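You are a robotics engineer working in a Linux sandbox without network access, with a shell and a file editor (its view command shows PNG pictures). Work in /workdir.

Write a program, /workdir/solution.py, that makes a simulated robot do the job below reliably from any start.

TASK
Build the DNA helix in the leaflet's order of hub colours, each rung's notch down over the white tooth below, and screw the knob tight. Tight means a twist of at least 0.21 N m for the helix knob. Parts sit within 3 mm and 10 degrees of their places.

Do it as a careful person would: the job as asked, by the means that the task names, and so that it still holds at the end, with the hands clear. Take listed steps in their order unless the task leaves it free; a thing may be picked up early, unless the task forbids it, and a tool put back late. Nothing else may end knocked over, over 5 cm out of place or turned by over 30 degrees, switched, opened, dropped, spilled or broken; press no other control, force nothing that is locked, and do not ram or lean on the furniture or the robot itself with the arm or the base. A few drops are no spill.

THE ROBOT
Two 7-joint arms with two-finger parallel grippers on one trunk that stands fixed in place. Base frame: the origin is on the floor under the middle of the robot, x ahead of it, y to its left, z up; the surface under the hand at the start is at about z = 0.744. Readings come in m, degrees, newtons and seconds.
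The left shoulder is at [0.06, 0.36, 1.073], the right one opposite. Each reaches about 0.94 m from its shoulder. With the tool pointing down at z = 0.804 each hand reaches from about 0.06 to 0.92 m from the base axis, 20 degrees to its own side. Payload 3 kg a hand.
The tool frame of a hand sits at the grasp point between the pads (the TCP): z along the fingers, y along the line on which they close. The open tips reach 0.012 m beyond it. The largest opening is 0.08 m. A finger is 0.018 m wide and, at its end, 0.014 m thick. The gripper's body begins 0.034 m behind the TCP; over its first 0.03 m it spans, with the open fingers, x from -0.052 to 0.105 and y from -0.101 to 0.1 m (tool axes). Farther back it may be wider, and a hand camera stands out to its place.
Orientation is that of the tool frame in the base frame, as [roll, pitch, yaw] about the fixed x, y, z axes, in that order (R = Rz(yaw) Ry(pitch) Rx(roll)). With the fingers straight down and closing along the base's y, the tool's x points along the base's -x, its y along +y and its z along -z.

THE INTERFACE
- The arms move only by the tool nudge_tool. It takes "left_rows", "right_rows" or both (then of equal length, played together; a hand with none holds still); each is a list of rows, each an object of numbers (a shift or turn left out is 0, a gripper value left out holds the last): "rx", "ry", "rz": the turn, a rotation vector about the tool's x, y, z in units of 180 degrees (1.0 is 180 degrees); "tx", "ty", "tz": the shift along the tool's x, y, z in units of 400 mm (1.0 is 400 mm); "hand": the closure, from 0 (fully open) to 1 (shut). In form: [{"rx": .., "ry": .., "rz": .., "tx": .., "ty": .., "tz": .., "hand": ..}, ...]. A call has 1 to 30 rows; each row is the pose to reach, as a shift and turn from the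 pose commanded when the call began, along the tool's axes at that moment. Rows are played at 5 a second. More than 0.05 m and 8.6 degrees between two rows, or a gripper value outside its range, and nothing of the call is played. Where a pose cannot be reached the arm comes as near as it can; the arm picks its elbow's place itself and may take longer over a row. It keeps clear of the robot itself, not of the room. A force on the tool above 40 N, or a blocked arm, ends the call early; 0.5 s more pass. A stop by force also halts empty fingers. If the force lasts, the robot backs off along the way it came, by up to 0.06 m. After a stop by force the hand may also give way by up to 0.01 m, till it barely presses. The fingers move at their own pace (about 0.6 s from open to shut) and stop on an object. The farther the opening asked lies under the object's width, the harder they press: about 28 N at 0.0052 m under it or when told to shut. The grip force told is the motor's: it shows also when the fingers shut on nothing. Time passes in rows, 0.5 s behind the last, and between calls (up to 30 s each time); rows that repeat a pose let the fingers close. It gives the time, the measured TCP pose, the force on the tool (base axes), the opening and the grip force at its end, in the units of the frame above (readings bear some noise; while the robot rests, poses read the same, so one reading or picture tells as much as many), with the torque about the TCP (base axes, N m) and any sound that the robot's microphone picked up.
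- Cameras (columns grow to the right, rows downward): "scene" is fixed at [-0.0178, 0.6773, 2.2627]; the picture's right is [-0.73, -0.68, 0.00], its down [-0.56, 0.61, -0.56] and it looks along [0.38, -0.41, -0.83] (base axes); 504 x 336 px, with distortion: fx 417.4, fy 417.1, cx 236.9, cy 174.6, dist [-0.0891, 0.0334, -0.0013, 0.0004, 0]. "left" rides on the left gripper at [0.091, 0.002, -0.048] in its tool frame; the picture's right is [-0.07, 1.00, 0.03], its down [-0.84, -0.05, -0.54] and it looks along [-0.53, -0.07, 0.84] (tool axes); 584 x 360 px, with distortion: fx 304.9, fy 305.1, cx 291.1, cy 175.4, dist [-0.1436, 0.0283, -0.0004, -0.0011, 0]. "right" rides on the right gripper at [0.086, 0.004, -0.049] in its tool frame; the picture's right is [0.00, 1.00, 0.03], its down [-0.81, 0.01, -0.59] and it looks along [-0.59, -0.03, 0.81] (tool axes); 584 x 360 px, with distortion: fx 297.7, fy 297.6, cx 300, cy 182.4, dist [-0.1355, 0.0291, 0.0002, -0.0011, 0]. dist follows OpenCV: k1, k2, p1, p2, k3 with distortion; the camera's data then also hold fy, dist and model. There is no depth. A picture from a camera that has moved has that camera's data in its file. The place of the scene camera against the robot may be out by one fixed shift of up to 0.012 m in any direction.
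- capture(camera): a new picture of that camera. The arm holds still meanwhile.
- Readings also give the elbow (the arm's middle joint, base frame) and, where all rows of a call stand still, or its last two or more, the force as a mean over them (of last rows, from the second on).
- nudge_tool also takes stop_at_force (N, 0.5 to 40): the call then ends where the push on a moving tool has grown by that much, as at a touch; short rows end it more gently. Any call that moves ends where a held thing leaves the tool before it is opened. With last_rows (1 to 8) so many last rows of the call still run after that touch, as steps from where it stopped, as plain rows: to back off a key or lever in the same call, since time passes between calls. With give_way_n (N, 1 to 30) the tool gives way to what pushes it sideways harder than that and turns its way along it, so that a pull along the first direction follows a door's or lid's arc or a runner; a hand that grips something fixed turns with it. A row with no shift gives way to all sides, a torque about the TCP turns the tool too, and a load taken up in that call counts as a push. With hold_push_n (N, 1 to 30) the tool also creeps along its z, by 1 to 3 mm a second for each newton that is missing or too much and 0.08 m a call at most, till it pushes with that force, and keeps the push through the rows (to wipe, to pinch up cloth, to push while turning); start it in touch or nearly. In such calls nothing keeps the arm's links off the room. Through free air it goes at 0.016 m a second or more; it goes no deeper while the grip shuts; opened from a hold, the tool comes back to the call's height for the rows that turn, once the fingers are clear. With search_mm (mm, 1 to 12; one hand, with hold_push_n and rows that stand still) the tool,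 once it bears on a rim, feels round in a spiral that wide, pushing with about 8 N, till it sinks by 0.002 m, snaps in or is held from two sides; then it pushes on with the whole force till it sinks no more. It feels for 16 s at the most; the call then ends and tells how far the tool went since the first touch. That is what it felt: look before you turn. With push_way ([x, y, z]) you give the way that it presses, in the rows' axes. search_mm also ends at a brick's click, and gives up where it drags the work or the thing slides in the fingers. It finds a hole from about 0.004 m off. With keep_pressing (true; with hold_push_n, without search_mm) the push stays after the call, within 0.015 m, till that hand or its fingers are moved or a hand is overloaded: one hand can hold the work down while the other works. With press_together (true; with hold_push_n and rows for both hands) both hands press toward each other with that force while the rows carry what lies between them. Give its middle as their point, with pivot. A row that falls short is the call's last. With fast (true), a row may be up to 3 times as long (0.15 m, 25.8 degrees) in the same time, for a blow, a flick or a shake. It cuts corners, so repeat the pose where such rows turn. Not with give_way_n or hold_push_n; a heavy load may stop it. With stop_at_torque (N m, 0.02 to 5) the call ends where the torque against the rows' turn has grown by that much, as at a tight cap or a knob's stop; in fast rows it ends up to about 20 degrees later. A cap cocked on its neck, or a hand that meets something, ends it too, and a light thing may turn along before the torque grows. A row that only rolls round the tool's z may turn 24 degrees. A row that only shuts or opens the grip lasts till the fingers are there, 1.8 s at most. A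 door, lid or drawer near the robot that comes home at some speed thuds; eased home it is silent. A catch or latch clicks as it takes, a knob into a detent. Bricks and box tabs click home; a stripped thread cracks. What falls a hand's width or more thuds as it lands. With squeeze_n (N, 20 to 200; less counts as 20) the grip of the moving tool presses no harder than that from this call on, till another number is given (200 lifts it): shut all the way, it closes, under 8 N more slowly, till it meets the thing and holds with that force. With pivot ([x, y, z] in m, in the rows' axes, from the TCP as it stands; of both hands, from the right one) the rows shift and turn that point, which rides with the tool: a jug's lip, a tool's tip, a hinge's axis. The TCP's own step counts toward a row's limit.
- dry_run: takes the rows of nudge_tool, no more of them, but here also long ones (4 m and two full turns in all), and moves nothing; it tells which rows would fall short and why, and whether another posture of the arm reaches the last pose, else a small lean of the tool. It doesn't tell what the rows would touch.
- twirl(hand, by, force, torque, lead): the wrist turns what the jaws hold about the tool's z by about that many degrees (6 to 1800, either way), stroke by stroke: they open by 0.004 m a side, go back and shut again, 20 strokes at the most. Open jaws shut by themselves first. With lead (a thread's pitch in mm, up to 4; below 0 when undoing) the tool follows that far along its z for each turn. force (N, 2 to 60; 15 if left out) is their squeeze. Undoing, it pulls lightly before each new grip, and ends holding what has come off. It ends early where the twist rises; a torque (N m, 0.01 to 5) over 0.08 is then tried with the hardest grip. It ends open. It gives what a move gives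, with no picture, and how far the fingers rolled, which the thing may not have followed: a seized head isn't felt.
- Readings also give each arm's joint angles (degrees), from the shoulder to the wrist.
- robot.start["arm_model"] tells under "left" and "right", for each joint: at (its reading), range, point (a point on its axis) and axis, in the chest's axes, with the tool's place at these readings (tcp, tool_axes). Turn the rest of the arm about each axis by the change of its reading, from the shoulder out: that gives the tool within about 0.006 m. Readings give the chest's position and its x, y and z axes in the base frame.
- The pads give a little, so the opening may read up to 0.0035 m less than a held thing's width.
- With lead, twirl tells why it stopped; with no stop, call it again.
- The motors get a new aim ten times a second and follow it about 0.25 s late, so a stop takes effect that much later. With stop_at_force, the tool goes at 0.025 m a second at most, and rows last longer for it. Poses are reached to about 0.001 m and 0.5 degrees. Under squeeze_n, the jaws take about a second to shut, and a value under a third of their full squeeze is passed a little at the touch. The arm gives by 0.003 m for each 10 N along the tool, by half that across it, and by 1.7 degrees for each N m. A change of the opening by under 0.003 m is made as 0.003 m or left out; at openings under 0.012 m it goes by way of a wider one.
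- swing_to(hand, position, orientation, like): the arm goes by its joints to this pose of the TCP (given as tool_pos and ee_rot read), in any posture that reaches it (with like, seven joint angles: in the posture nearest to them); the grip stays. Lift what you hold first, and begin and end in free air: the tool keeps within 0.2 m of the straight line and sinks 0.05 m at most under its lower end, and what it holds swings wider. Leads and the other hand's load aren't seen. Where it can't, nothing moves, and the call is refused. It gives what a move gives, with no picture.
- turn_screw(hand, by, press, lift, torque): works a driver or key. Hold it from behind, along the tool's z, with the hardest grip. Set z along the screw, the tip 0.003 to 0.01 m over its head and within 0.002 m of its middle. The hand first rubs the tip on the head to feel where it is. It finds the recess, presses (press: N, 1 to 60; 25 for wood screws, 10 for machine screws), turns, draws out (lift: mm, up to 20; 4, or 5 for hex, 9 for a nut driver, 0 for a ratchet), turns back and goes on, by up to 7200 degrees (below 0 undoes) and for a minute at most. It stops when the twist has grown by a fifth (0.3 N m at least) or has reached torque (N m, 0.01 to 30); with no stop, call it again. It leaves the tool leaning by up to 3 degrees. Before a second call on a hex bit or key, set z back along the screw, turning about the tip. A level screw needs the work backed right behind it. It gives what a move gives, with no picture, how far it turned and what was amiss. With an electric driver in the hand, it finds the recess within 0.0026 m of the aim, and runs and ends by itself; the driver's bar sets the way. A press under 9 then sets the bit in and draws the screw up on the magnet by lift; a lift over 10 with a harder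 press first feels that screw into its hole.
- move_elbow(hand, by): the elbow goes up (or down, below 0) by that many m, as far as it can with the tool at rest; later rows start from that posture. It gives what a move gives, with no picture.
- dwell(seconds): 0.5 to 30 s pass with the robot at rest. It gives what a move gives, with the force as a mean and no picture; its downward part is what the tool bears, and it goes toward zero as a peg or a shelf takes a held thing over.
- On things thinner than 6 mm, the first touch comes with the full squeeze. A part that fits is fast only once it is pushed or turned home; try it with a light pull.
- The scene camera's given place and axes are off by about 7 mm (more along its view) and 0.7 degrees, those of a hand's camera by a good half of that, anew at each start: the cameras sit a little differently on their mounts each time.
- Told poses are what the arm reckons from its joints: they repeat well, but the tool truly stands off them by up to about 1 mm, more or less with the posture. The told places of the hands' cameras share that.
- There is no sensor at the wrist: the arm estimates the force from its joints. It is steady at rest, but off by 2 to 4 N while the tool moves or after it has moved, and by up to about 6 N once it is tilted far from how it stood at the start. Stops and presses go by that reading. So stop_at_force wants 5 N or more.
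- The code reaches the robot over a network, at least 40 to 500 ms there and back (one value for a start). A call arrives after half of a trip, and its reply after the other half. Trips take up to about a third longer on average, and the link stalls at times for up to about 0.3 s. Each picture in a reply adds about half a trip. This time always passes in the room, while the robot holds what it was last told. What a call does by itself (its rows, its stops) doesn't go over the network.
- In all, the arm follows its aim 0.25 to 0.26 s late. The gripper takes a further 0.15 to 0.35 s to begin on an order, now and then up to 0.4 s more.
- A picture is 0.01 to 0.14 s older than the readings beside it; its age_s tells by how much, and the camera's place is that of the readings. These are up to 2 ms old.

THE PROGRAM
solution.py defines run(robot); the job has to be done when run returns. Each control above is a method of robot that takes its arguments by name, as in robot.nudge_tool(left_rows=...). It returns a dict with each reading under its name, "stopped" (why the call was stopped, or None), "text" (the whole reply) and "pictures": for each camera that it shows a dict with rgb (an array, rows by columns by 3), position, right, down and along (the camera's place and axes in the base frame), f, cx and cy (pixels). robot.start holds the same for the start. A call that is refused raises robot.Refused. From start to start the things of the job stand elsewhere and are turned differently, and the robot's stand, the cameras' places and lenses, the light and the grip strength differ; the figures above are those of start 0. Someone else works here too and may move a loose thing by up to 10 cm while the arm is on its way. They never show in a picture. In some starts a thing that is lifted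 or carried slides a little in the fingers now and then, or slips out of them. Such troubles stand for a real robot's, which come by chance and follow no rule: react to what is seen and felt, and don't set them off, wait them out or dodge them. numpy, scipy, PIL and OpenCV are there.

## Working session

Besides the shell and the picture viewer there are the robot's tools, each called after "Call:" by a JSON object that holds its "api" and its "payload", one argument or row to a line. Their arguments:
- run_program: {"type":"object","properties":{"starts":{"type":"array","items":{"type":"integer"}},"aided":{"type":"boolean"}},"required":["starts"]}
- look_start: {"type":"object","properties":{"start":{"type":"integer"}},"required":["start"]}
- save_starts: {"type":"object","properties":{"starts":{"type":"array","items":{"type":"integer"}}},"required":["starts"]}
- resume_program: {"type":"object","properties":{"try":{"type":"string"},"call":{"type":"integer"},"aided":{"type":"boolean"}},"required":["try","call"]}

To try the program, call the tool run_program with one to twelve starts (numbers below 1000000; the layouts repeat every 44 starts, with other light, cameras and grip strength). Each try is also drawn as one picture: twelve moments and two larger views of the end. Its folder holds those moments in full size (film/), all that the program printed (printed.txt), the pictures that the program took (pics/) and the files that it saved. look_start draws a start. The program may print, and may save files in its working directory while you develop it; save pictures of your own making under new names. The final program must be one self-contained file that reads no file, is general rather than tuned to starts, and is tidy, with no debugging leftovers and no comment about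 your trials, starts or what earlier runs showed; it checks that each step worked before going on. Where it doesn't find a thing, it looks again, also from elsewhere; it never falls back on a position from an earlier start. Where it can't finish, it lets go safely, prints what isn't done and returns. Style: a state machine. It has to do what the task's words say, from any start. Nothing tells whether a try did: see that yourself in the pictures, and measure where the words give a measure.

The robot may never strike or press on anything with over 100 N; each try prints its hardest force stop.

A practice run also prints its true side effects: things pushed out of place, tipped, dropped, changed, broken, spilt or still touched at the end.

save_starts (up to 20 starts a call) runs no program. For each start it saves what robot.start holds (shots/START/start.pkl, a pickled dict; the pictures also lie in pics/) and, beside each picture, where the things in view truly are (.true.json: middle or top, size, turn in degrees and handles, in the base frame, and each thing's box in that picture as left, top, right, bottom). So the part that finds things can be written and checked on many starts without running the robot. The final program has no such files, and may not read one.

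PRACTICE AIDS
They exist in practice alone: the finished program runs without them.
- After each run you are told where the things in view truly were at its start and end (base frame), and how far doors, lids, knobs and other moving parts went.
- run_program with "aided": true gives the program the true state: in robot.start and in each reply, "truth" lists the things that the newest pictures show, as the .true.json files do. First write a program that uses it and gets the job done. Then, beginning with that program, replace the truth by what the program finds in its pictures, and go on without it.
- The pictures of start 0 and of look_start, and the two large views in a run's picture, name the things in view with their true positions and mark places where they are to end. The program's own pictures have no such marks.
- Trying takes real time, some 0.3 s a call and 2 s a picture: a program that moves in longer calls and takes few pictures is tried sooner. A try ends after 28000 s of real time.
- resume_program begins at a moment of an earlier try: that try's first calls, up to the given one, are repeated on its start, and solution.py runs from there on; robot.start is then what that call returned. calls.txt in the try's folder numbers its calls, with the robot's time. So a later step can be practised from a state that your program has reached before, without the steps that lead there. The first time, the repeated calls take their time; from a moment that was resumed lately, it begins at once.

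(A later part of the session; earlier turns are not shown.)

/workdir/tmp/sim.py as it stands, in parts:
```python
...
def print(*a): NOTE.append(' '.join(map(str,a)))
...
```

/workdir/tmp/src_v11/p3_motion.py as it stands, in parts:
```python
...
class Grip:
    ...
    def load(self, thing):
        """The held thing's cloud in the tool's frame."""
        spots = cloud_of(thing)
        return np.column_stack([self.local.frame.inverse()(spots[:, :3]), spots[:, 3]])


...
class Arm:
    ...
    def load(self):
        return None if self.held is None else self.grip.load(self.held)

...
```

View /workdir/tmp/ends0.png

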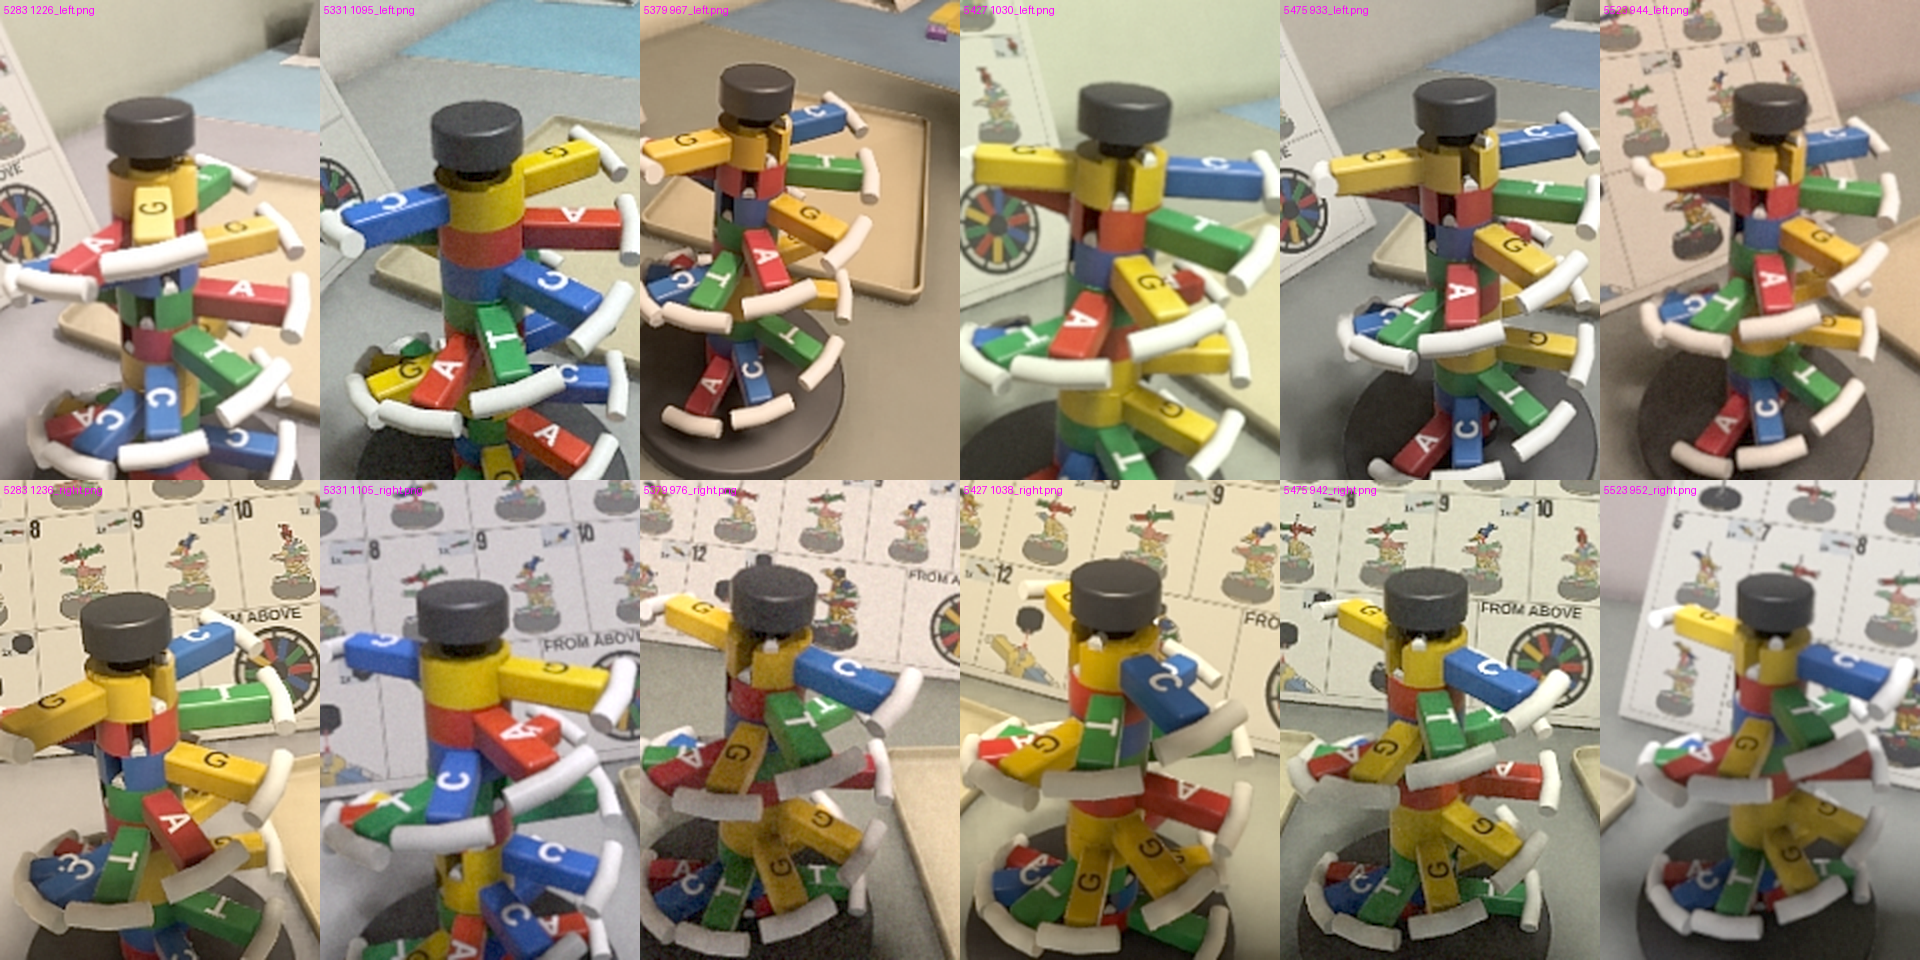

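View /workdir/tmp/ends1.png

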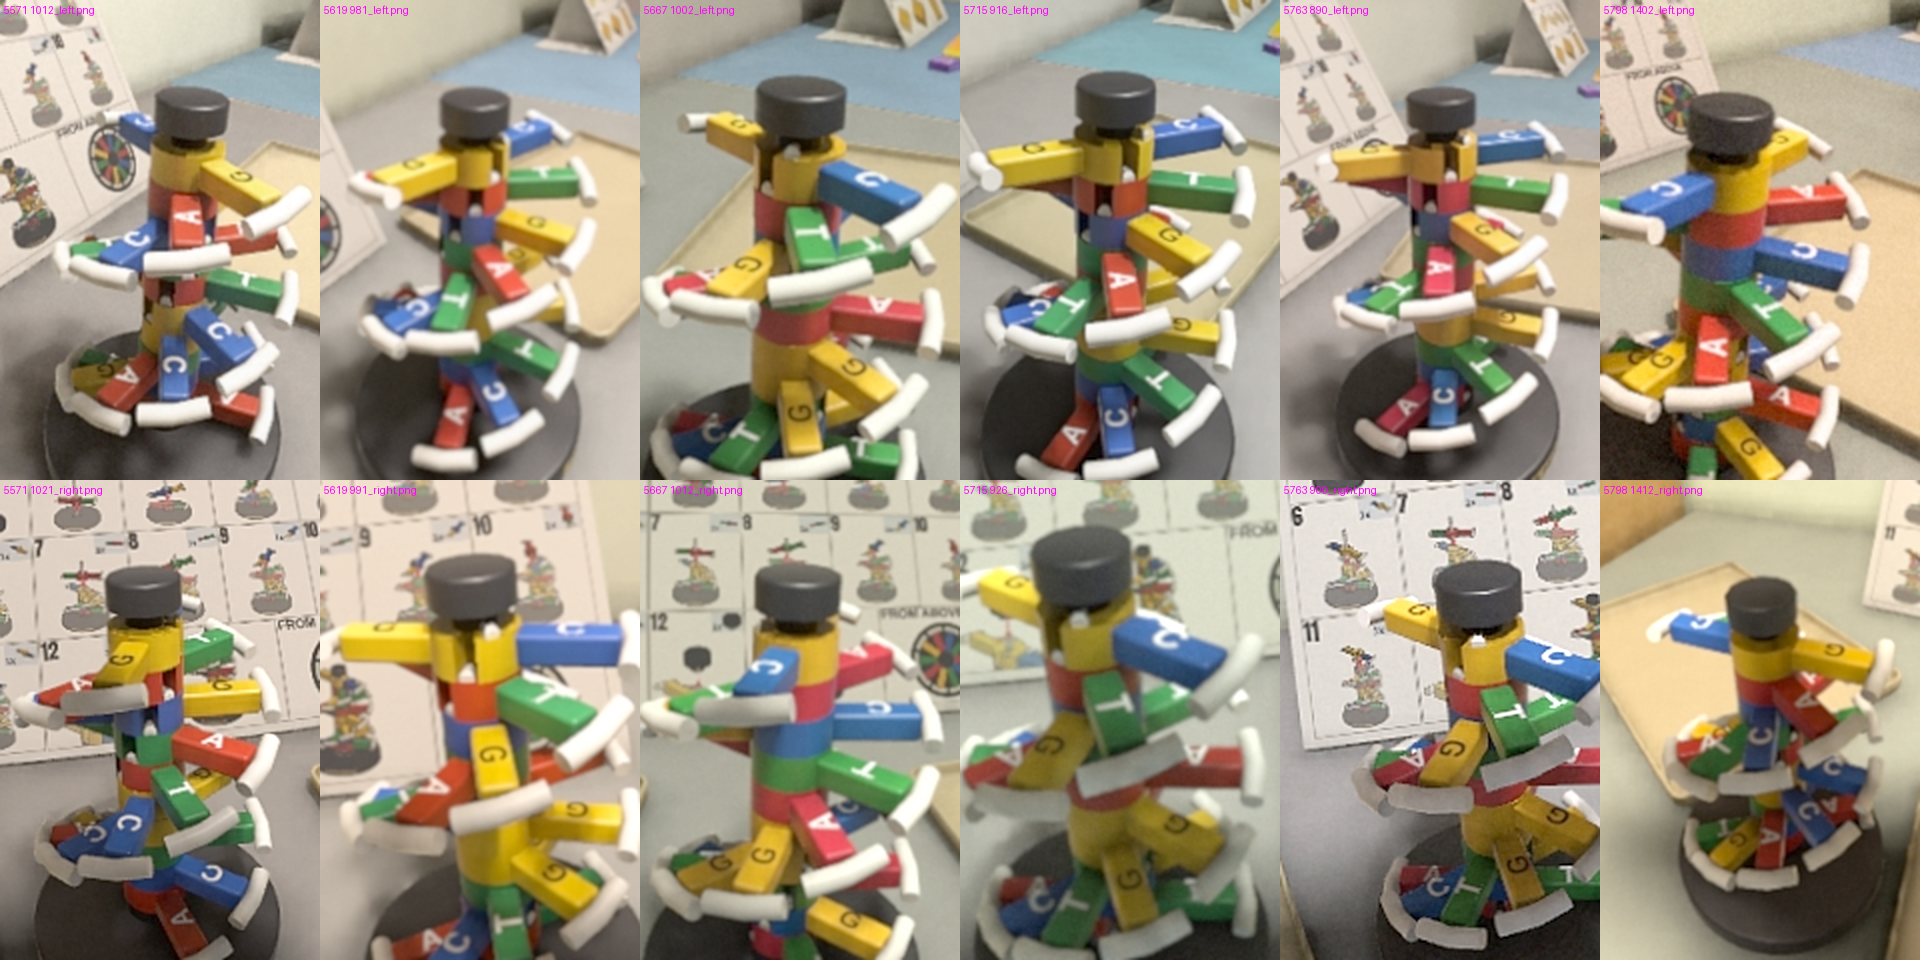

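```bash
cd /workdir; cat runs/047_start5798/printed.txt; ls runs/047_start5798/film; ls runs/047_start5798/pics/*scene.png | xargs -n1 basename | sort -n | tr '\n' ' '; wc -l runs/047_start5798/calls.txt; grep -v -E "nudge_tool$|capture$|move_elbow$|swing_to$|dry_run$|dwell$" runs/047_start5798/calls.txt | head -40
```

```text
The leaflet's order: red, blue, green, yellow, yellow, red, green, blue, red, yellow
ALIGN: the green rung has slid in the fingers
ALIGN: the rod is not where it was
THREAD: the knob has slid in the fingers
The helix is built, and the knob took a twist of 0.33 N m.
00_0s.png
01_53s.png
02_127s.png
03_206s.png
04_323s.png
05_499s.png
06_811s.png
07_999s.png
08_1230s.png
09_1514s.png
10_1877s.png
11_2215s.png
000_scene.png 1350 runs/047_start5798/calls.txt
1084 1782.4 s twirl
1085 1845.5 s twirl
```

View /workdir/runs/047_start5798/film.png

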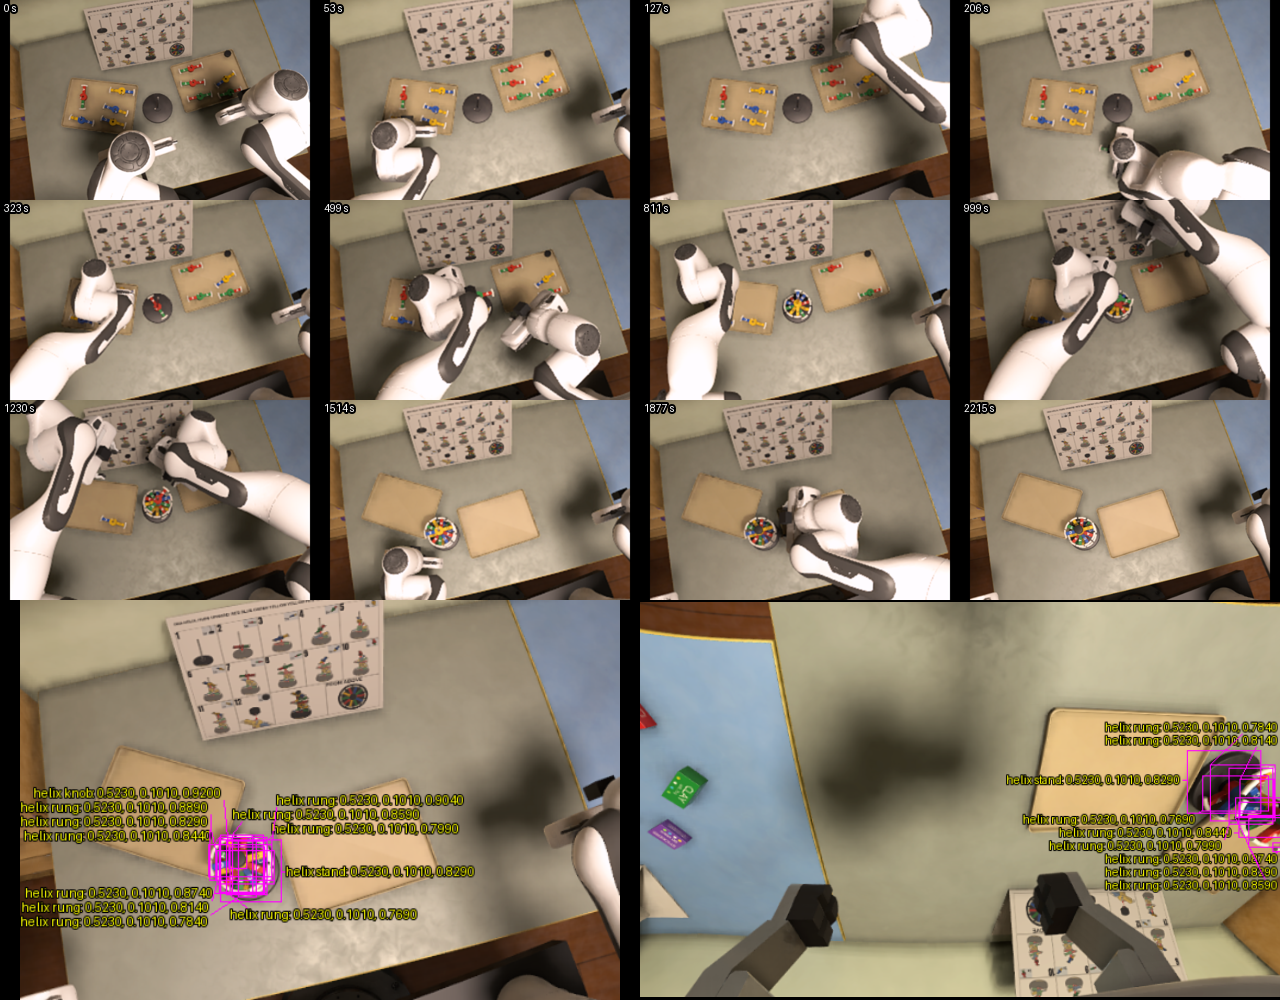

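```bash
cd /workdir; awk '$2>1200 && $2<1530' runs/047_start5798/calls.txt | awk '{printf "%s:%s:%s  ", $1,$2,$4} END{print ""}' | sed 's/nudge_tool/n/g; s/capture/CAP/g; s/move_elbow/e/g; s/swing_to/SWING/g' | fold -w 200; ls runs/047_start5798/pics/*.png | xargs -n1 basename | sort -n | tr '\n' ' '; head -5 runs/047_start5798/calls.txt
```

```text
753:1200.2:n  754:1201.5:e  755:1202.6:n  756:1207.2:n  757:1208.0:n  758:1208.1:CAP  759:1209.1:n  760:1209.2:CAP  761:1210.3:n  762:1214.5:n  763:1215.4:n  764:1215.5:CAP  765:1216.6:n  766:1217.7:n
  767:1219.3:n  768:1221.5:n  769:1223.1:n  770:1225.8:n  771:1227.0:n  772:1227.8:n  773:1230.0:n  774:1231.6:n  775:1232.5:n  776:1233.3:n  777:1233.4:CAP  778:1237.5:n  779:1238.4:n  780:1238.5:CAP
  781:1242.9:n  782:1244.3:n  783:1245.1:n  784:1248.9:n  785:1250.0:n  786:1251.0:n  787:1251.8:n  788:1251.9:CAP  789:1253.1:n  790:1255.7:n  791:1256.9:n  792:1257.7:n  793:1259.5:n  794:1265.5:n  
795:1266.9:n  796:1269.9:n  797:1270.7:n  798:1270.8:CAP  799:1271.8:n  800:1271.9:CAP  801:1273.0:n  802:1277.3:n  803:1278.1:n  804:1278.2:CAP  805:1279.3:n  806:1280.4:n  807:1282.8:n  808:1283.8:n
  809:1286.4:n  810:1287.7:n  811:1288.5:n  812:1290.7:n  813:1293.7:n  814:1295.3:n  815:1296.6:n  816:1297.4:n  817:1298.2:n  818:1298.3:CAP  819:1300.8:n  820:1301.6:n  821:1301.8:CAP  822:1304.2:n
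  823:1305.1:n  824:1305.2:CAP  825:1309.1:n  826:1312.1:n  827:1313.0:e  828:1313.8:n  829:1314.0:CAP  830:1316.4:n  831:1317.7:e  832:1318.5:n  833:1318.7:CAP  834:1321.1:n  835:1322.1:e  836:1322.9
:n  837:1323.0:CAP  838:1327.7:n  839:1328.5:n  840:1328.7:CAP  841:1331.3:n  842:1332.2:n  843:1332.3:CAP  844:1335.0:n  845:1336.2:e  846:1337.1:n  847:1337.2:CAP  848:1340.1:n  849:1340.9:n  850:13
41.0:CAP  851:1343.0:n  852:1343.9:n  853:1347.1:n  854:1348.1:n  855:1349.1:n  856:1350.0:n  857:1350.1:CAP  858:1351.2:n  859:1352.2:n  860:1353.2:n  861:1354.2:n  862:1356.9:n  863:1362.5:n  864:13
63.3:n  865:1365.1:n  866:1370.7:n  867:1371.9:e  868:1373.3:n  869:1374.3:n  870:1375.3:e  871:1376.3:n  872:1380.8:n  873:1381.6:n  874:1381.7:CAP  875:1382.8:n  876:1384.7:n  877:1389.1:n  878:1393
.0:n  879:1394.5:n  880:1396.5:n  881:1398.0:n  882:1399.2:n  883:1400.1:n  884:1401.9:n  885:1405.5:n  886:1408.3:n  887:1409.1:n  888:1409.2:CAP  889:1410.7:n  890:1411.5:n  891:1411.7:CAP  892:1413
.9:n  893:1415.1:n  894:1415.9:n  895:1416.8:n  896:1416.9:CAP  897:1418.4:n  898:1419.2:n  899:1419.3:CAP  900:1423.6:n  901:1424.4:n  902:1424.5:CAP  903:1427.0:n  904:1427.8:n  905:1427.9:CAP  906:
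1430.4:n  907:1431.2:n  908:1431.3:CAP  909:1435.0:n  910:1438.1:n  911:1439.0:e  912:1439.8:n  913:1439.9:CAP  914:1442.4:n  915:1443.6:e  916:1444.4:n  917:1444.5:CAP  918:1447.0:n  919:1448.4:e  92
0:1449.2:n  921:1449.3:CAP  922:1452.8:n  923:1453.7:n  924:1453.8:CAP  925:1456.7:n  926:1457.5:n  927:1457.6:CAP  928:1460.5:n  929:1462.1:e  930:1462.9:n  931:1463.0:CAP  932:1465.7:n  933:1466.5:n
  934:1466.7:CAP  935:1468.7:n  936:1469.5:n  937:1471.5:n  938:1472.3:n  939:1472.4:CAP  940:1473.6:n  941:1476.2:n  942:1481.8:n  943:1482.6:n  944:1484.4:n  945:1488.3:n  946:1489.8:n  947:1492.7:n
  948:1494.5:n  949:1495.5:n  950:1496.3:n  951:1498.1:n  952:1504.0:n  953:1505.5:e  954:1508.8:n  955:1509.6:n  956:1509.7:CAP  957:1512.6:n  958:1513.5:e  959:1514.3:n  960:1514.4:CAP  961:1517.8:n
  962:1518.6:n  963:1518.7:CAP  964:1521.4:n  965:1522.2:n  966:1522.3:CAP  967:1525.2:n  968:1526.1:n  969:1526.9:n  
000_left.png 000_right.png 000_scene.png 001_left.png 002_right.png 005_left.png 009_left.png 012_right.png 016_right.png 034_left.png 038_left.png 041_left.png 045_left.png 048_left.png 052_left.png 055_left.png 061_right.png 065_right.png 068_right.png 072_right.png 075_right.png 079_right.png 082_right.png 086_left.png 089_left.png 093_right.png 096_right.png 101_right.png 104_right.png 108_left.png 111_left.png 114_right.png 118_right.png 122_left.png 125_left.png 128_left.png 133_right.png 136_right.png 141_right.png 144_right.png 150_right.png 170_left.png 179_left.png 191_right.png 193_left.png 198_right.png 212_left.png 215_left.png 219_left.png 226_right.png 230_right.png 233_right.png 237_left.png 244_left.png 261_left.png 271_left.png 282_right.png 284_left.png 288_right.png 301_left.png 305_right.png 312_right.png 331_left.png 341_left.png 353_right.png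 369_left.png 373_left.png 378_right.png 381_right.png 385_left.png 389_left.png 392_left.png 397_left.png 404_left.png 415_right.png 417_left.png 421_right.png 433_left.png 437_right.png 446_right.png 458_left.png 460_right.png 464_left.png 476_right.png 481_left.png 488_left.png 507_right.png 516_right.png 528_left.png 531_right.png 536_left.png 548_right.png 554_left.png 563_left.png 579_left.png 587_left.png 604_right.png 606_left.png 610_right.png 623_left.png 628_right.png 633_right.png 651_left.png 657_left.png 667_right.png 669_left.png 673_right.png 720_left.png 723_left.png 730_left.png 741_right.png 743_left.png 747_right.png 760_left.png 765_right.png 773_right.png 791_left.png 800_right.png 814_left.png 816_right.png 820_left.png 834_right.png 837_left.png 845_left.png 855_right.png 857_left.png 861_right.png 876_left.png 879_left.png 882_left.png 887_right.png 891_right.png 895_right.png 898_right.png 901_right.png 905_right.png 908_right.png 915_right.png 933_left.png 947_left.png 950_left.png 955_right.png 958_right.png 961_left.png 964_left.png 967_left.png 973_right.png 977_right.png 981_right.png 984_right.png 987_right.png 991_right.png 994_right.png 999_right.png 1016_left.png 1021_left.png 1024_left.png 1027_left.png 1033_right.png 1043_left.png 1045_right.png 1049_left.png 1062_left.png 1065_left.png 1071_right.png 1074_right.png 1077_left.png 1080_left.png 1083_left.png 1086_left.png 1092_right.png 1103_left.png 1105_right.png 1113_left.png 1121_left.png 1126_left.png 1133_right.png 1137_right.png 1157_left.png 1161_left.png 1167_right.png 1172_right.png 1245_left.png 1249_left.png 1254_right.png 1258_right.png 1331_left.png 1335_left.png 1340_right.png 1344_right.png 1402_left.png 1406_left.png 1412_right.png 1416_right.png 1 0.1 s capture
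2 0.3 s capture
3 2.1 s nudge_tool
4 3.0 s nudge_tool
5 3.1 s capture
```

```bash
cd /workdir; ls; ls tmp/src_v11; cat mk.sh; cat res.py; wc -l tmp/src_v11/*
```

```text
__pycache__
base.py
dev.py
e1.py
ed.py
ev.sh
jam.py
lg.py
lp.sh
mk.sh
mont.py
off.py
pics
res.py
runs
sh.sh
shots
sj.sh
solution.py
src
start0
summ.py
tmp
tools.py
up.py
vt.py
p1_geometry.py
p2_vision.py
p3_motion.py
p4_job.py
#!/bin/bash
# mk.sh [dev] : builds solution.py
cd /workdir; cat src/p1_*.py src/p2_*.py src/p3_*.py src/p4_*.py > solution.py
if [ "$1" = dev ]; then cat dev.py >> solution.py; [ -n "$2" ] && cat "$2" >> solution.py; fi
python -m py_compile solution.py && wc -l solution.py
# res.py RUN CALL STATE [extra.py]: builds a dev solution.py that goes on from a pickled state
import sys,subprocess,glob
run,call,state=sys.argv[1],int(sys.argv[2]),sys.argv[3]
import os; at=int(os.environ.get("AT",call)); f=glob.glob(f"/workdir/runs/{run}*/st_{call:04d}_{state}.pkl")[0]; call=at
blob=open(f,'rb').read()
src=open('/workdir/off.py').read(); dec=src[src.index('def _dec'):src.index('def load_job')]
code=dec+f'''
_BLOB={blob!r}
def _resumed(robot):
    d = pickle.loads(_BLOB); _T['n'] = {call}; _T['truth'] = d['truth']
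    arms = [Arm.__new__(Arm), Arm.__new__(Arm)]; readings = dict(d['readings']); readings.update({{k: v for k, v in robot.start.items() if k.startswith(('left_', 'right_', 'chest'))}})
    for a, s in zip(arms, d['arms']):
        a.failed_poses = []; a.__dict__.update({{k: _dec(v, arms) for k, v in s.items()}}); a.readings = readings; a.robot = robot
    real = Crew.__init__; Crew.__init__ = lambda s, r: None
    job = Job(robot); Crew.__init__ = real; job.missed_at = []; job.lost_at = None; job.false_starts = 0
    job.__dict__.update({{k: _dec(v, arms) for k, v in d['job'].items()}}); job.arms = arms
    return job
def _go(job): job.run(State['{state.upper()}'])
def _run(robot): _go(_resumed(robot))
'''
if len(sys.argv)>4: code+=open(sys.argv[4]).read()
open('/workdir/tmp/extra.py','w').write(code)
subprocess.run(['/workdir/mk.sh','dev','/workdir/tmp/extra.py'])
print(f.split('/')[3],call)
   197 tmp/src_v11/p1_geometry.py
   637 tmp/src_v11/p2_vision.py
   510 tmp/src_v11/p3_motion.py
  1073 tmp/src_v11/p4_job.py
  2417 total
```

```bash
cd /workdir; cat > tmp/win.py <<'E'
import sys,glob,json
from PIL import Image, ImageDraw
d,t0,t1,out=sys.argv[1],float(sys.argv[2]),float(sys.argv[3]),sys.argv[4]
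caps=[l.split() for l in open(d+'/calls.txt') if 'capture' in l]
fs=sorted([f for f in glob.glob(d+'/pics/*.png') if not f.split('/')[-1].startswith('000')],key=lambda f:int(f.split('/')[-1].split('_')[0]))
print(len(caps),len(fs))
sel=[(c,f) for c,f in zip(caps,fs) if t0<=float(c[1])<=t1]
W,H=467,288;n=4
m=Image.new('RGB',(W*n,H*((len(sel)+n-1)//n)))
for i,(c,f) in enumerate(sel):
    im=Image.open(f).convert('RGB').rotate(180).resize((W,H))
    j=json.load(open(f[:-4]+'.json'))
    ImageDraw.Draw(im).text((4,4),f"call {c[0]} {c[1]}s {f.split('/')[-1]}",fill=(255,0,255))
    print(c[0],c[1],f.split('/')[-1],j['position'],j['along'])
    m.paste(im,((i%n)*W,(i//n)*H))
m.save(out)
E
python3 tmp/win.py runs/047_start5798 1200 1345 tmp/w1.png
```

```text
191 191
758 1208.1 814_left.png [0.7827, 0.1393, 1.0578] [-0.6154, -0.6713, -0.413]
760 1209.2 816_right.png [0.6629, -0.185, 0.9547] [-0.5398, 0.6798, -0.4965]
764 1215.5 820_left.png [0.7826, 0.1395, 1.0578] [-0.6153, -0.6715, -0.413]
777 1233.4 834_right.png [0.6817, -0.2123, 0.9704] [-0.5326, 0.6806, -0.5033]
780 1238.5 837_left.png [0.5237, 0.168, 0.923] [0.3815, -0.1992, -0.9027]
788 1251.9 845_left.png [0.6693, 0.2442, 0.8099] [-0.5212, -0.7006, -0.4874]
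798 1270.8 855_right.png [0.5131, -0.3418, 1.0588] [0.2489, 0.8746, -0.416]
800 1271.9 857_left.png [0.4594, -0.0239, 0.956] [0.8115, -0.3184, -0.4901]
804 1278.2 861_right.png [0.5132, -0.3417, 1.0588] [0.2488, 0.8746, -0.416]
818 1298.3 876_left.png [0.4593, -0.0644, 1.0476] [0.6892, -0.0189, -0.7243]
821 1301.8 879_left.png [0.5348, 0.0178, 1.067] [0.3042, -0.4663, -0.8307]
824 1305.2 882_left.png [0.6385, 0.0523, 1.0466] [-0.2519, -0.6476, -0.7191]
829 1314.0 887_right.png [0.4603, -0.0561, 1.0466] [0.682, -0.0766, -0.7274]
833 1318.7 891_right.png [0.5246, -0.1472, 1.0669] [0.3603, 0.418, -0.8339]
837 1323.0 895_right.png [0.6205, -0.195, 1.0477] [-0.158, 0.6679, -0.7273]
840 1328.7 898_right.png [0.6658, -0.5764, 0.8855] [0.3426, 0.6228, -0.7033]
843 1332.3 901_right.png [0.5954, -0.4499, 0.8853] [0.7104, -0.0463, -0.7023]
847 1337.2 905_right.png [0.6735, -0.3103, 0.8602] [0.2891, -0.7691, -0.57]
850 1341.0 908_right.png [0.6533, -0.4579, 0.9228] [0.4299, -0.009, -0.9028]
```

View /workdir/tmp/w1.png

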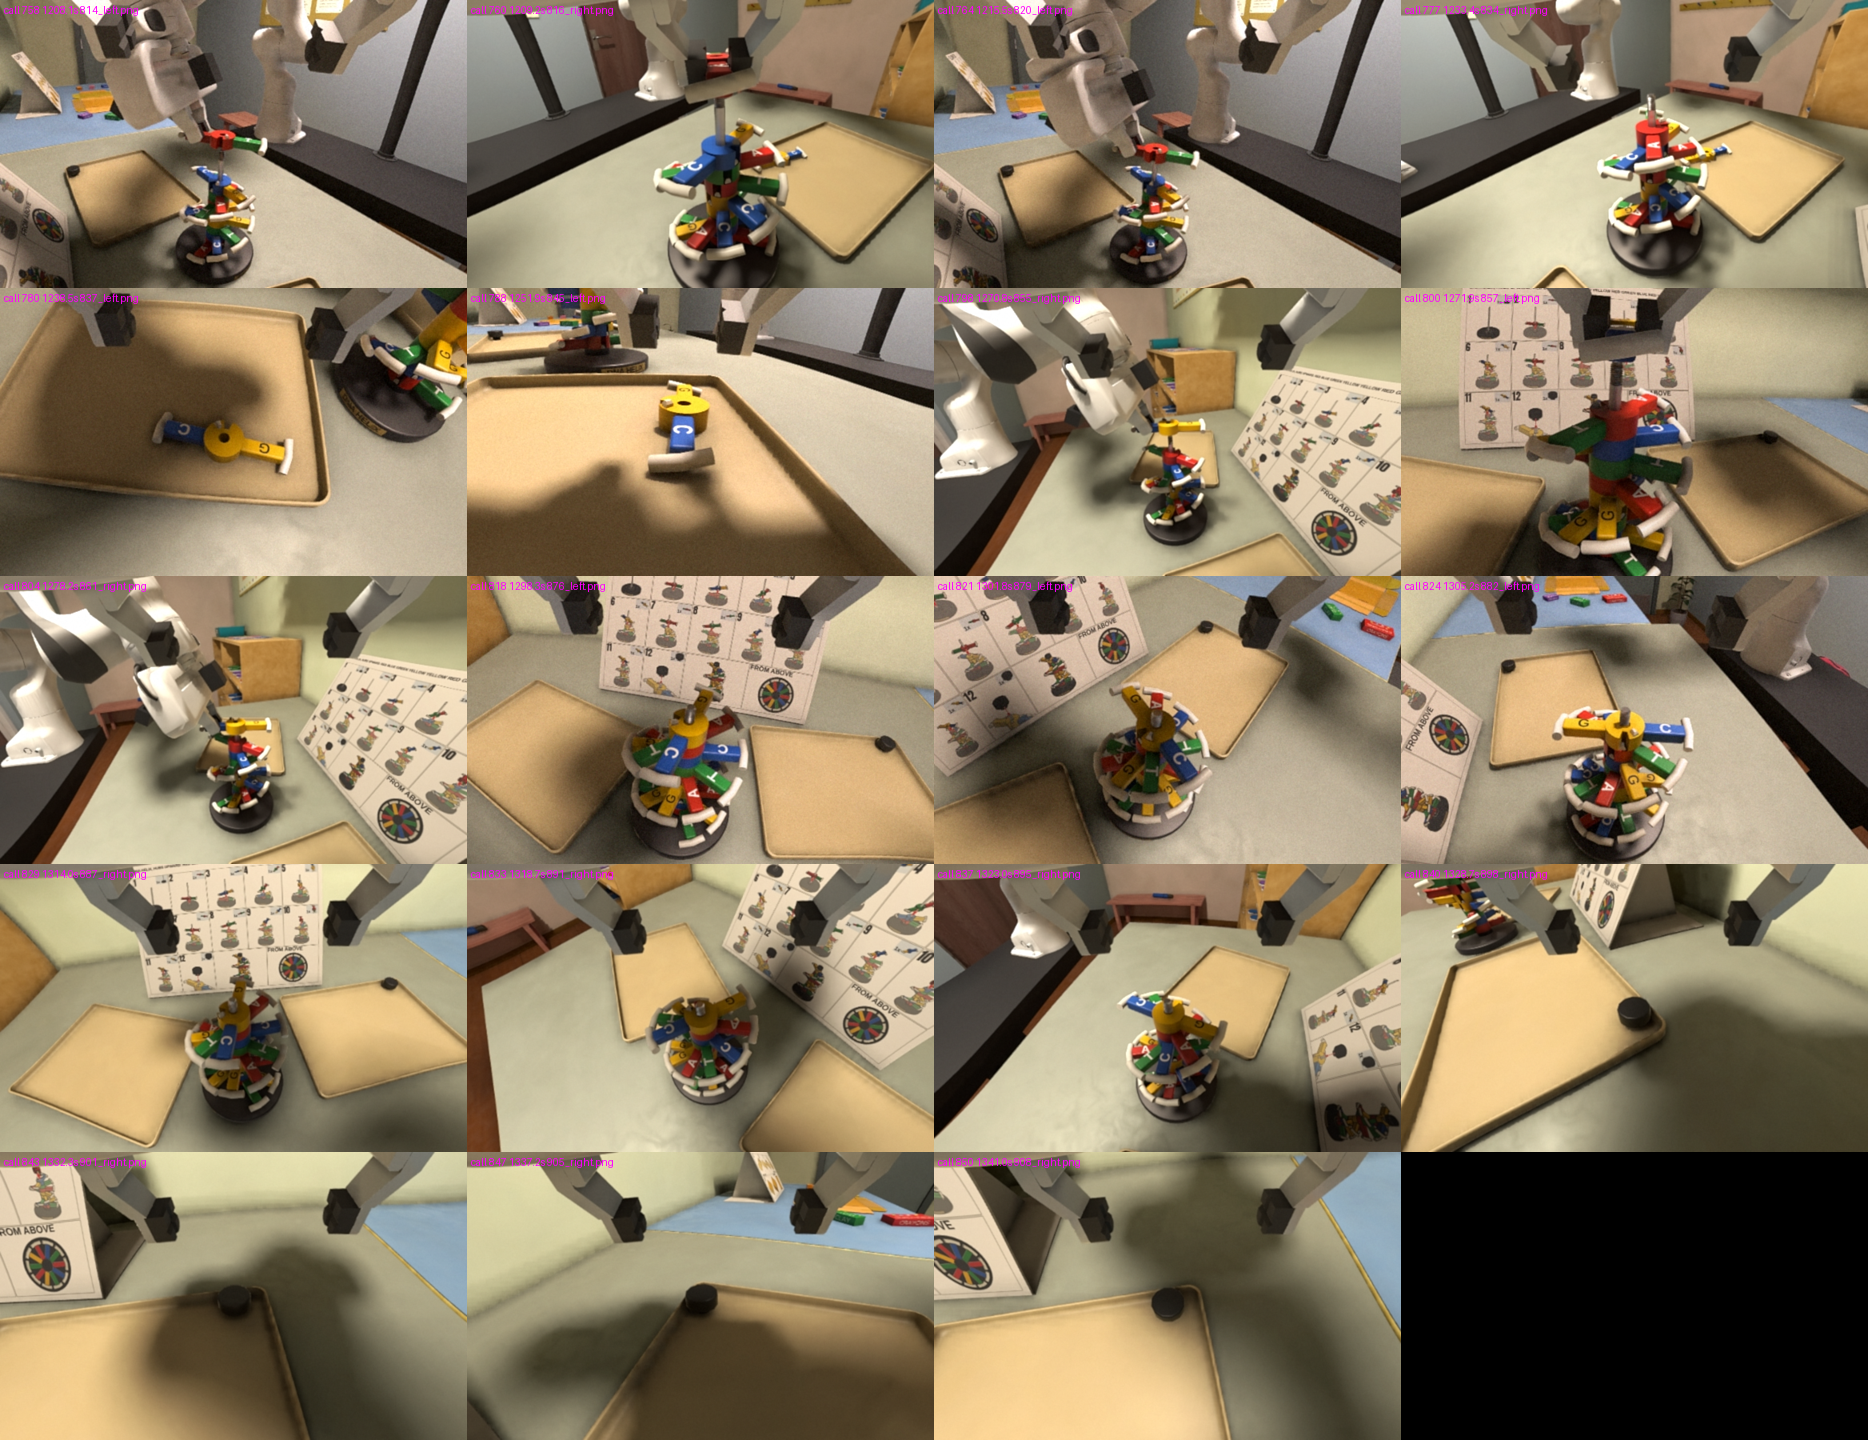

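```bash
cd /workdir; python3 tmp/win.py runs/047_start5798 1340 1515 tmp/w2.png
```

```text
191 191
850 1341.0 908_right.png [0.6533, -0.4579, 0.9228] [0.4299, -0.009, -0.9028]
857 1350.1 915_right.png [0.7071, -0.5431, 0.8586] [0.04, 0.5441, -0.8381]
874 1381.7 933_left.png [0.7614, 0.1583, 1.0574] [-0.5444, -0.7341, -0.4059]
888 1409.2 947_left.png [0.4917, 0.1685, 1.1859] [0.2711, -0.0255, -0.9622]
891 1411.7 950_left.png [0.5538, 0.1679, 1.166] [0.5119, -0.0227, -0.8587]
896 1416.9 955_right.png [0.4894, -0.2924, 1.186] [0.2646, 0.0454, -0.9633]
899 1419.3 958_right.png [0.552, -0.2926, 1.1662] [0.5089, 0.0453, -0.8596]
902 1424.5 961_left.png [0.393, 0.0846, 1.0613] [0.6852, 0.104, -0.7209]
905 1427.9 964_left.png [0.4535, 0.1784, 1.0819] [0.3815, -0.4067, -0.83]
908 1431.3 967_left.png [0.5502, 0.2302, 1.0619] [-0.1314, -0.6763, -0.7248]
913 1439.9 973_right.png [0.3944, 0.0817, 1.0617] [0.68, 0.1086, -0.7252]
917 1444.5 977_right.png [0.4806, 0.0106, 1.0819] [0.233, 0.4973, -0.8357]
921 1449.3 981_right.png [0.586, -0.0095, 1.0624] [-0.3348, 0.5957, -0.7301]
924 1453.8 984_right.png [0.4847, -0.1474, 0.8605] [-0.3214, 0.7536, -0.5734]
927 1457.6 987_right.png [0.3334, -0.1044, 0.8857] [0.4715, 0.5291, -0.7055]
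931 1463.0 991_right.png [0.2699, 0.0433, 0.8588] [0.7898, -0.2418, -0.5636]
934 1466.7 994_right.png [0.3466, -0.0903, 0.9004] [0.4063, 0.4683, -0.7846]
939 1472.4 999_right.png [0.3333, 0.0013, 0.8563] [0.5521, 0.0483, -0.8324]
956 1509.7 1016_left.png [0.452, 0.3634, 0.8555] [0.0253, -0.8237, -0.5664]
960 1514.4 1021_left.png [0.3624, 0.2478, 0.9052] [0.5087, -0.2277, -0.8302]
```

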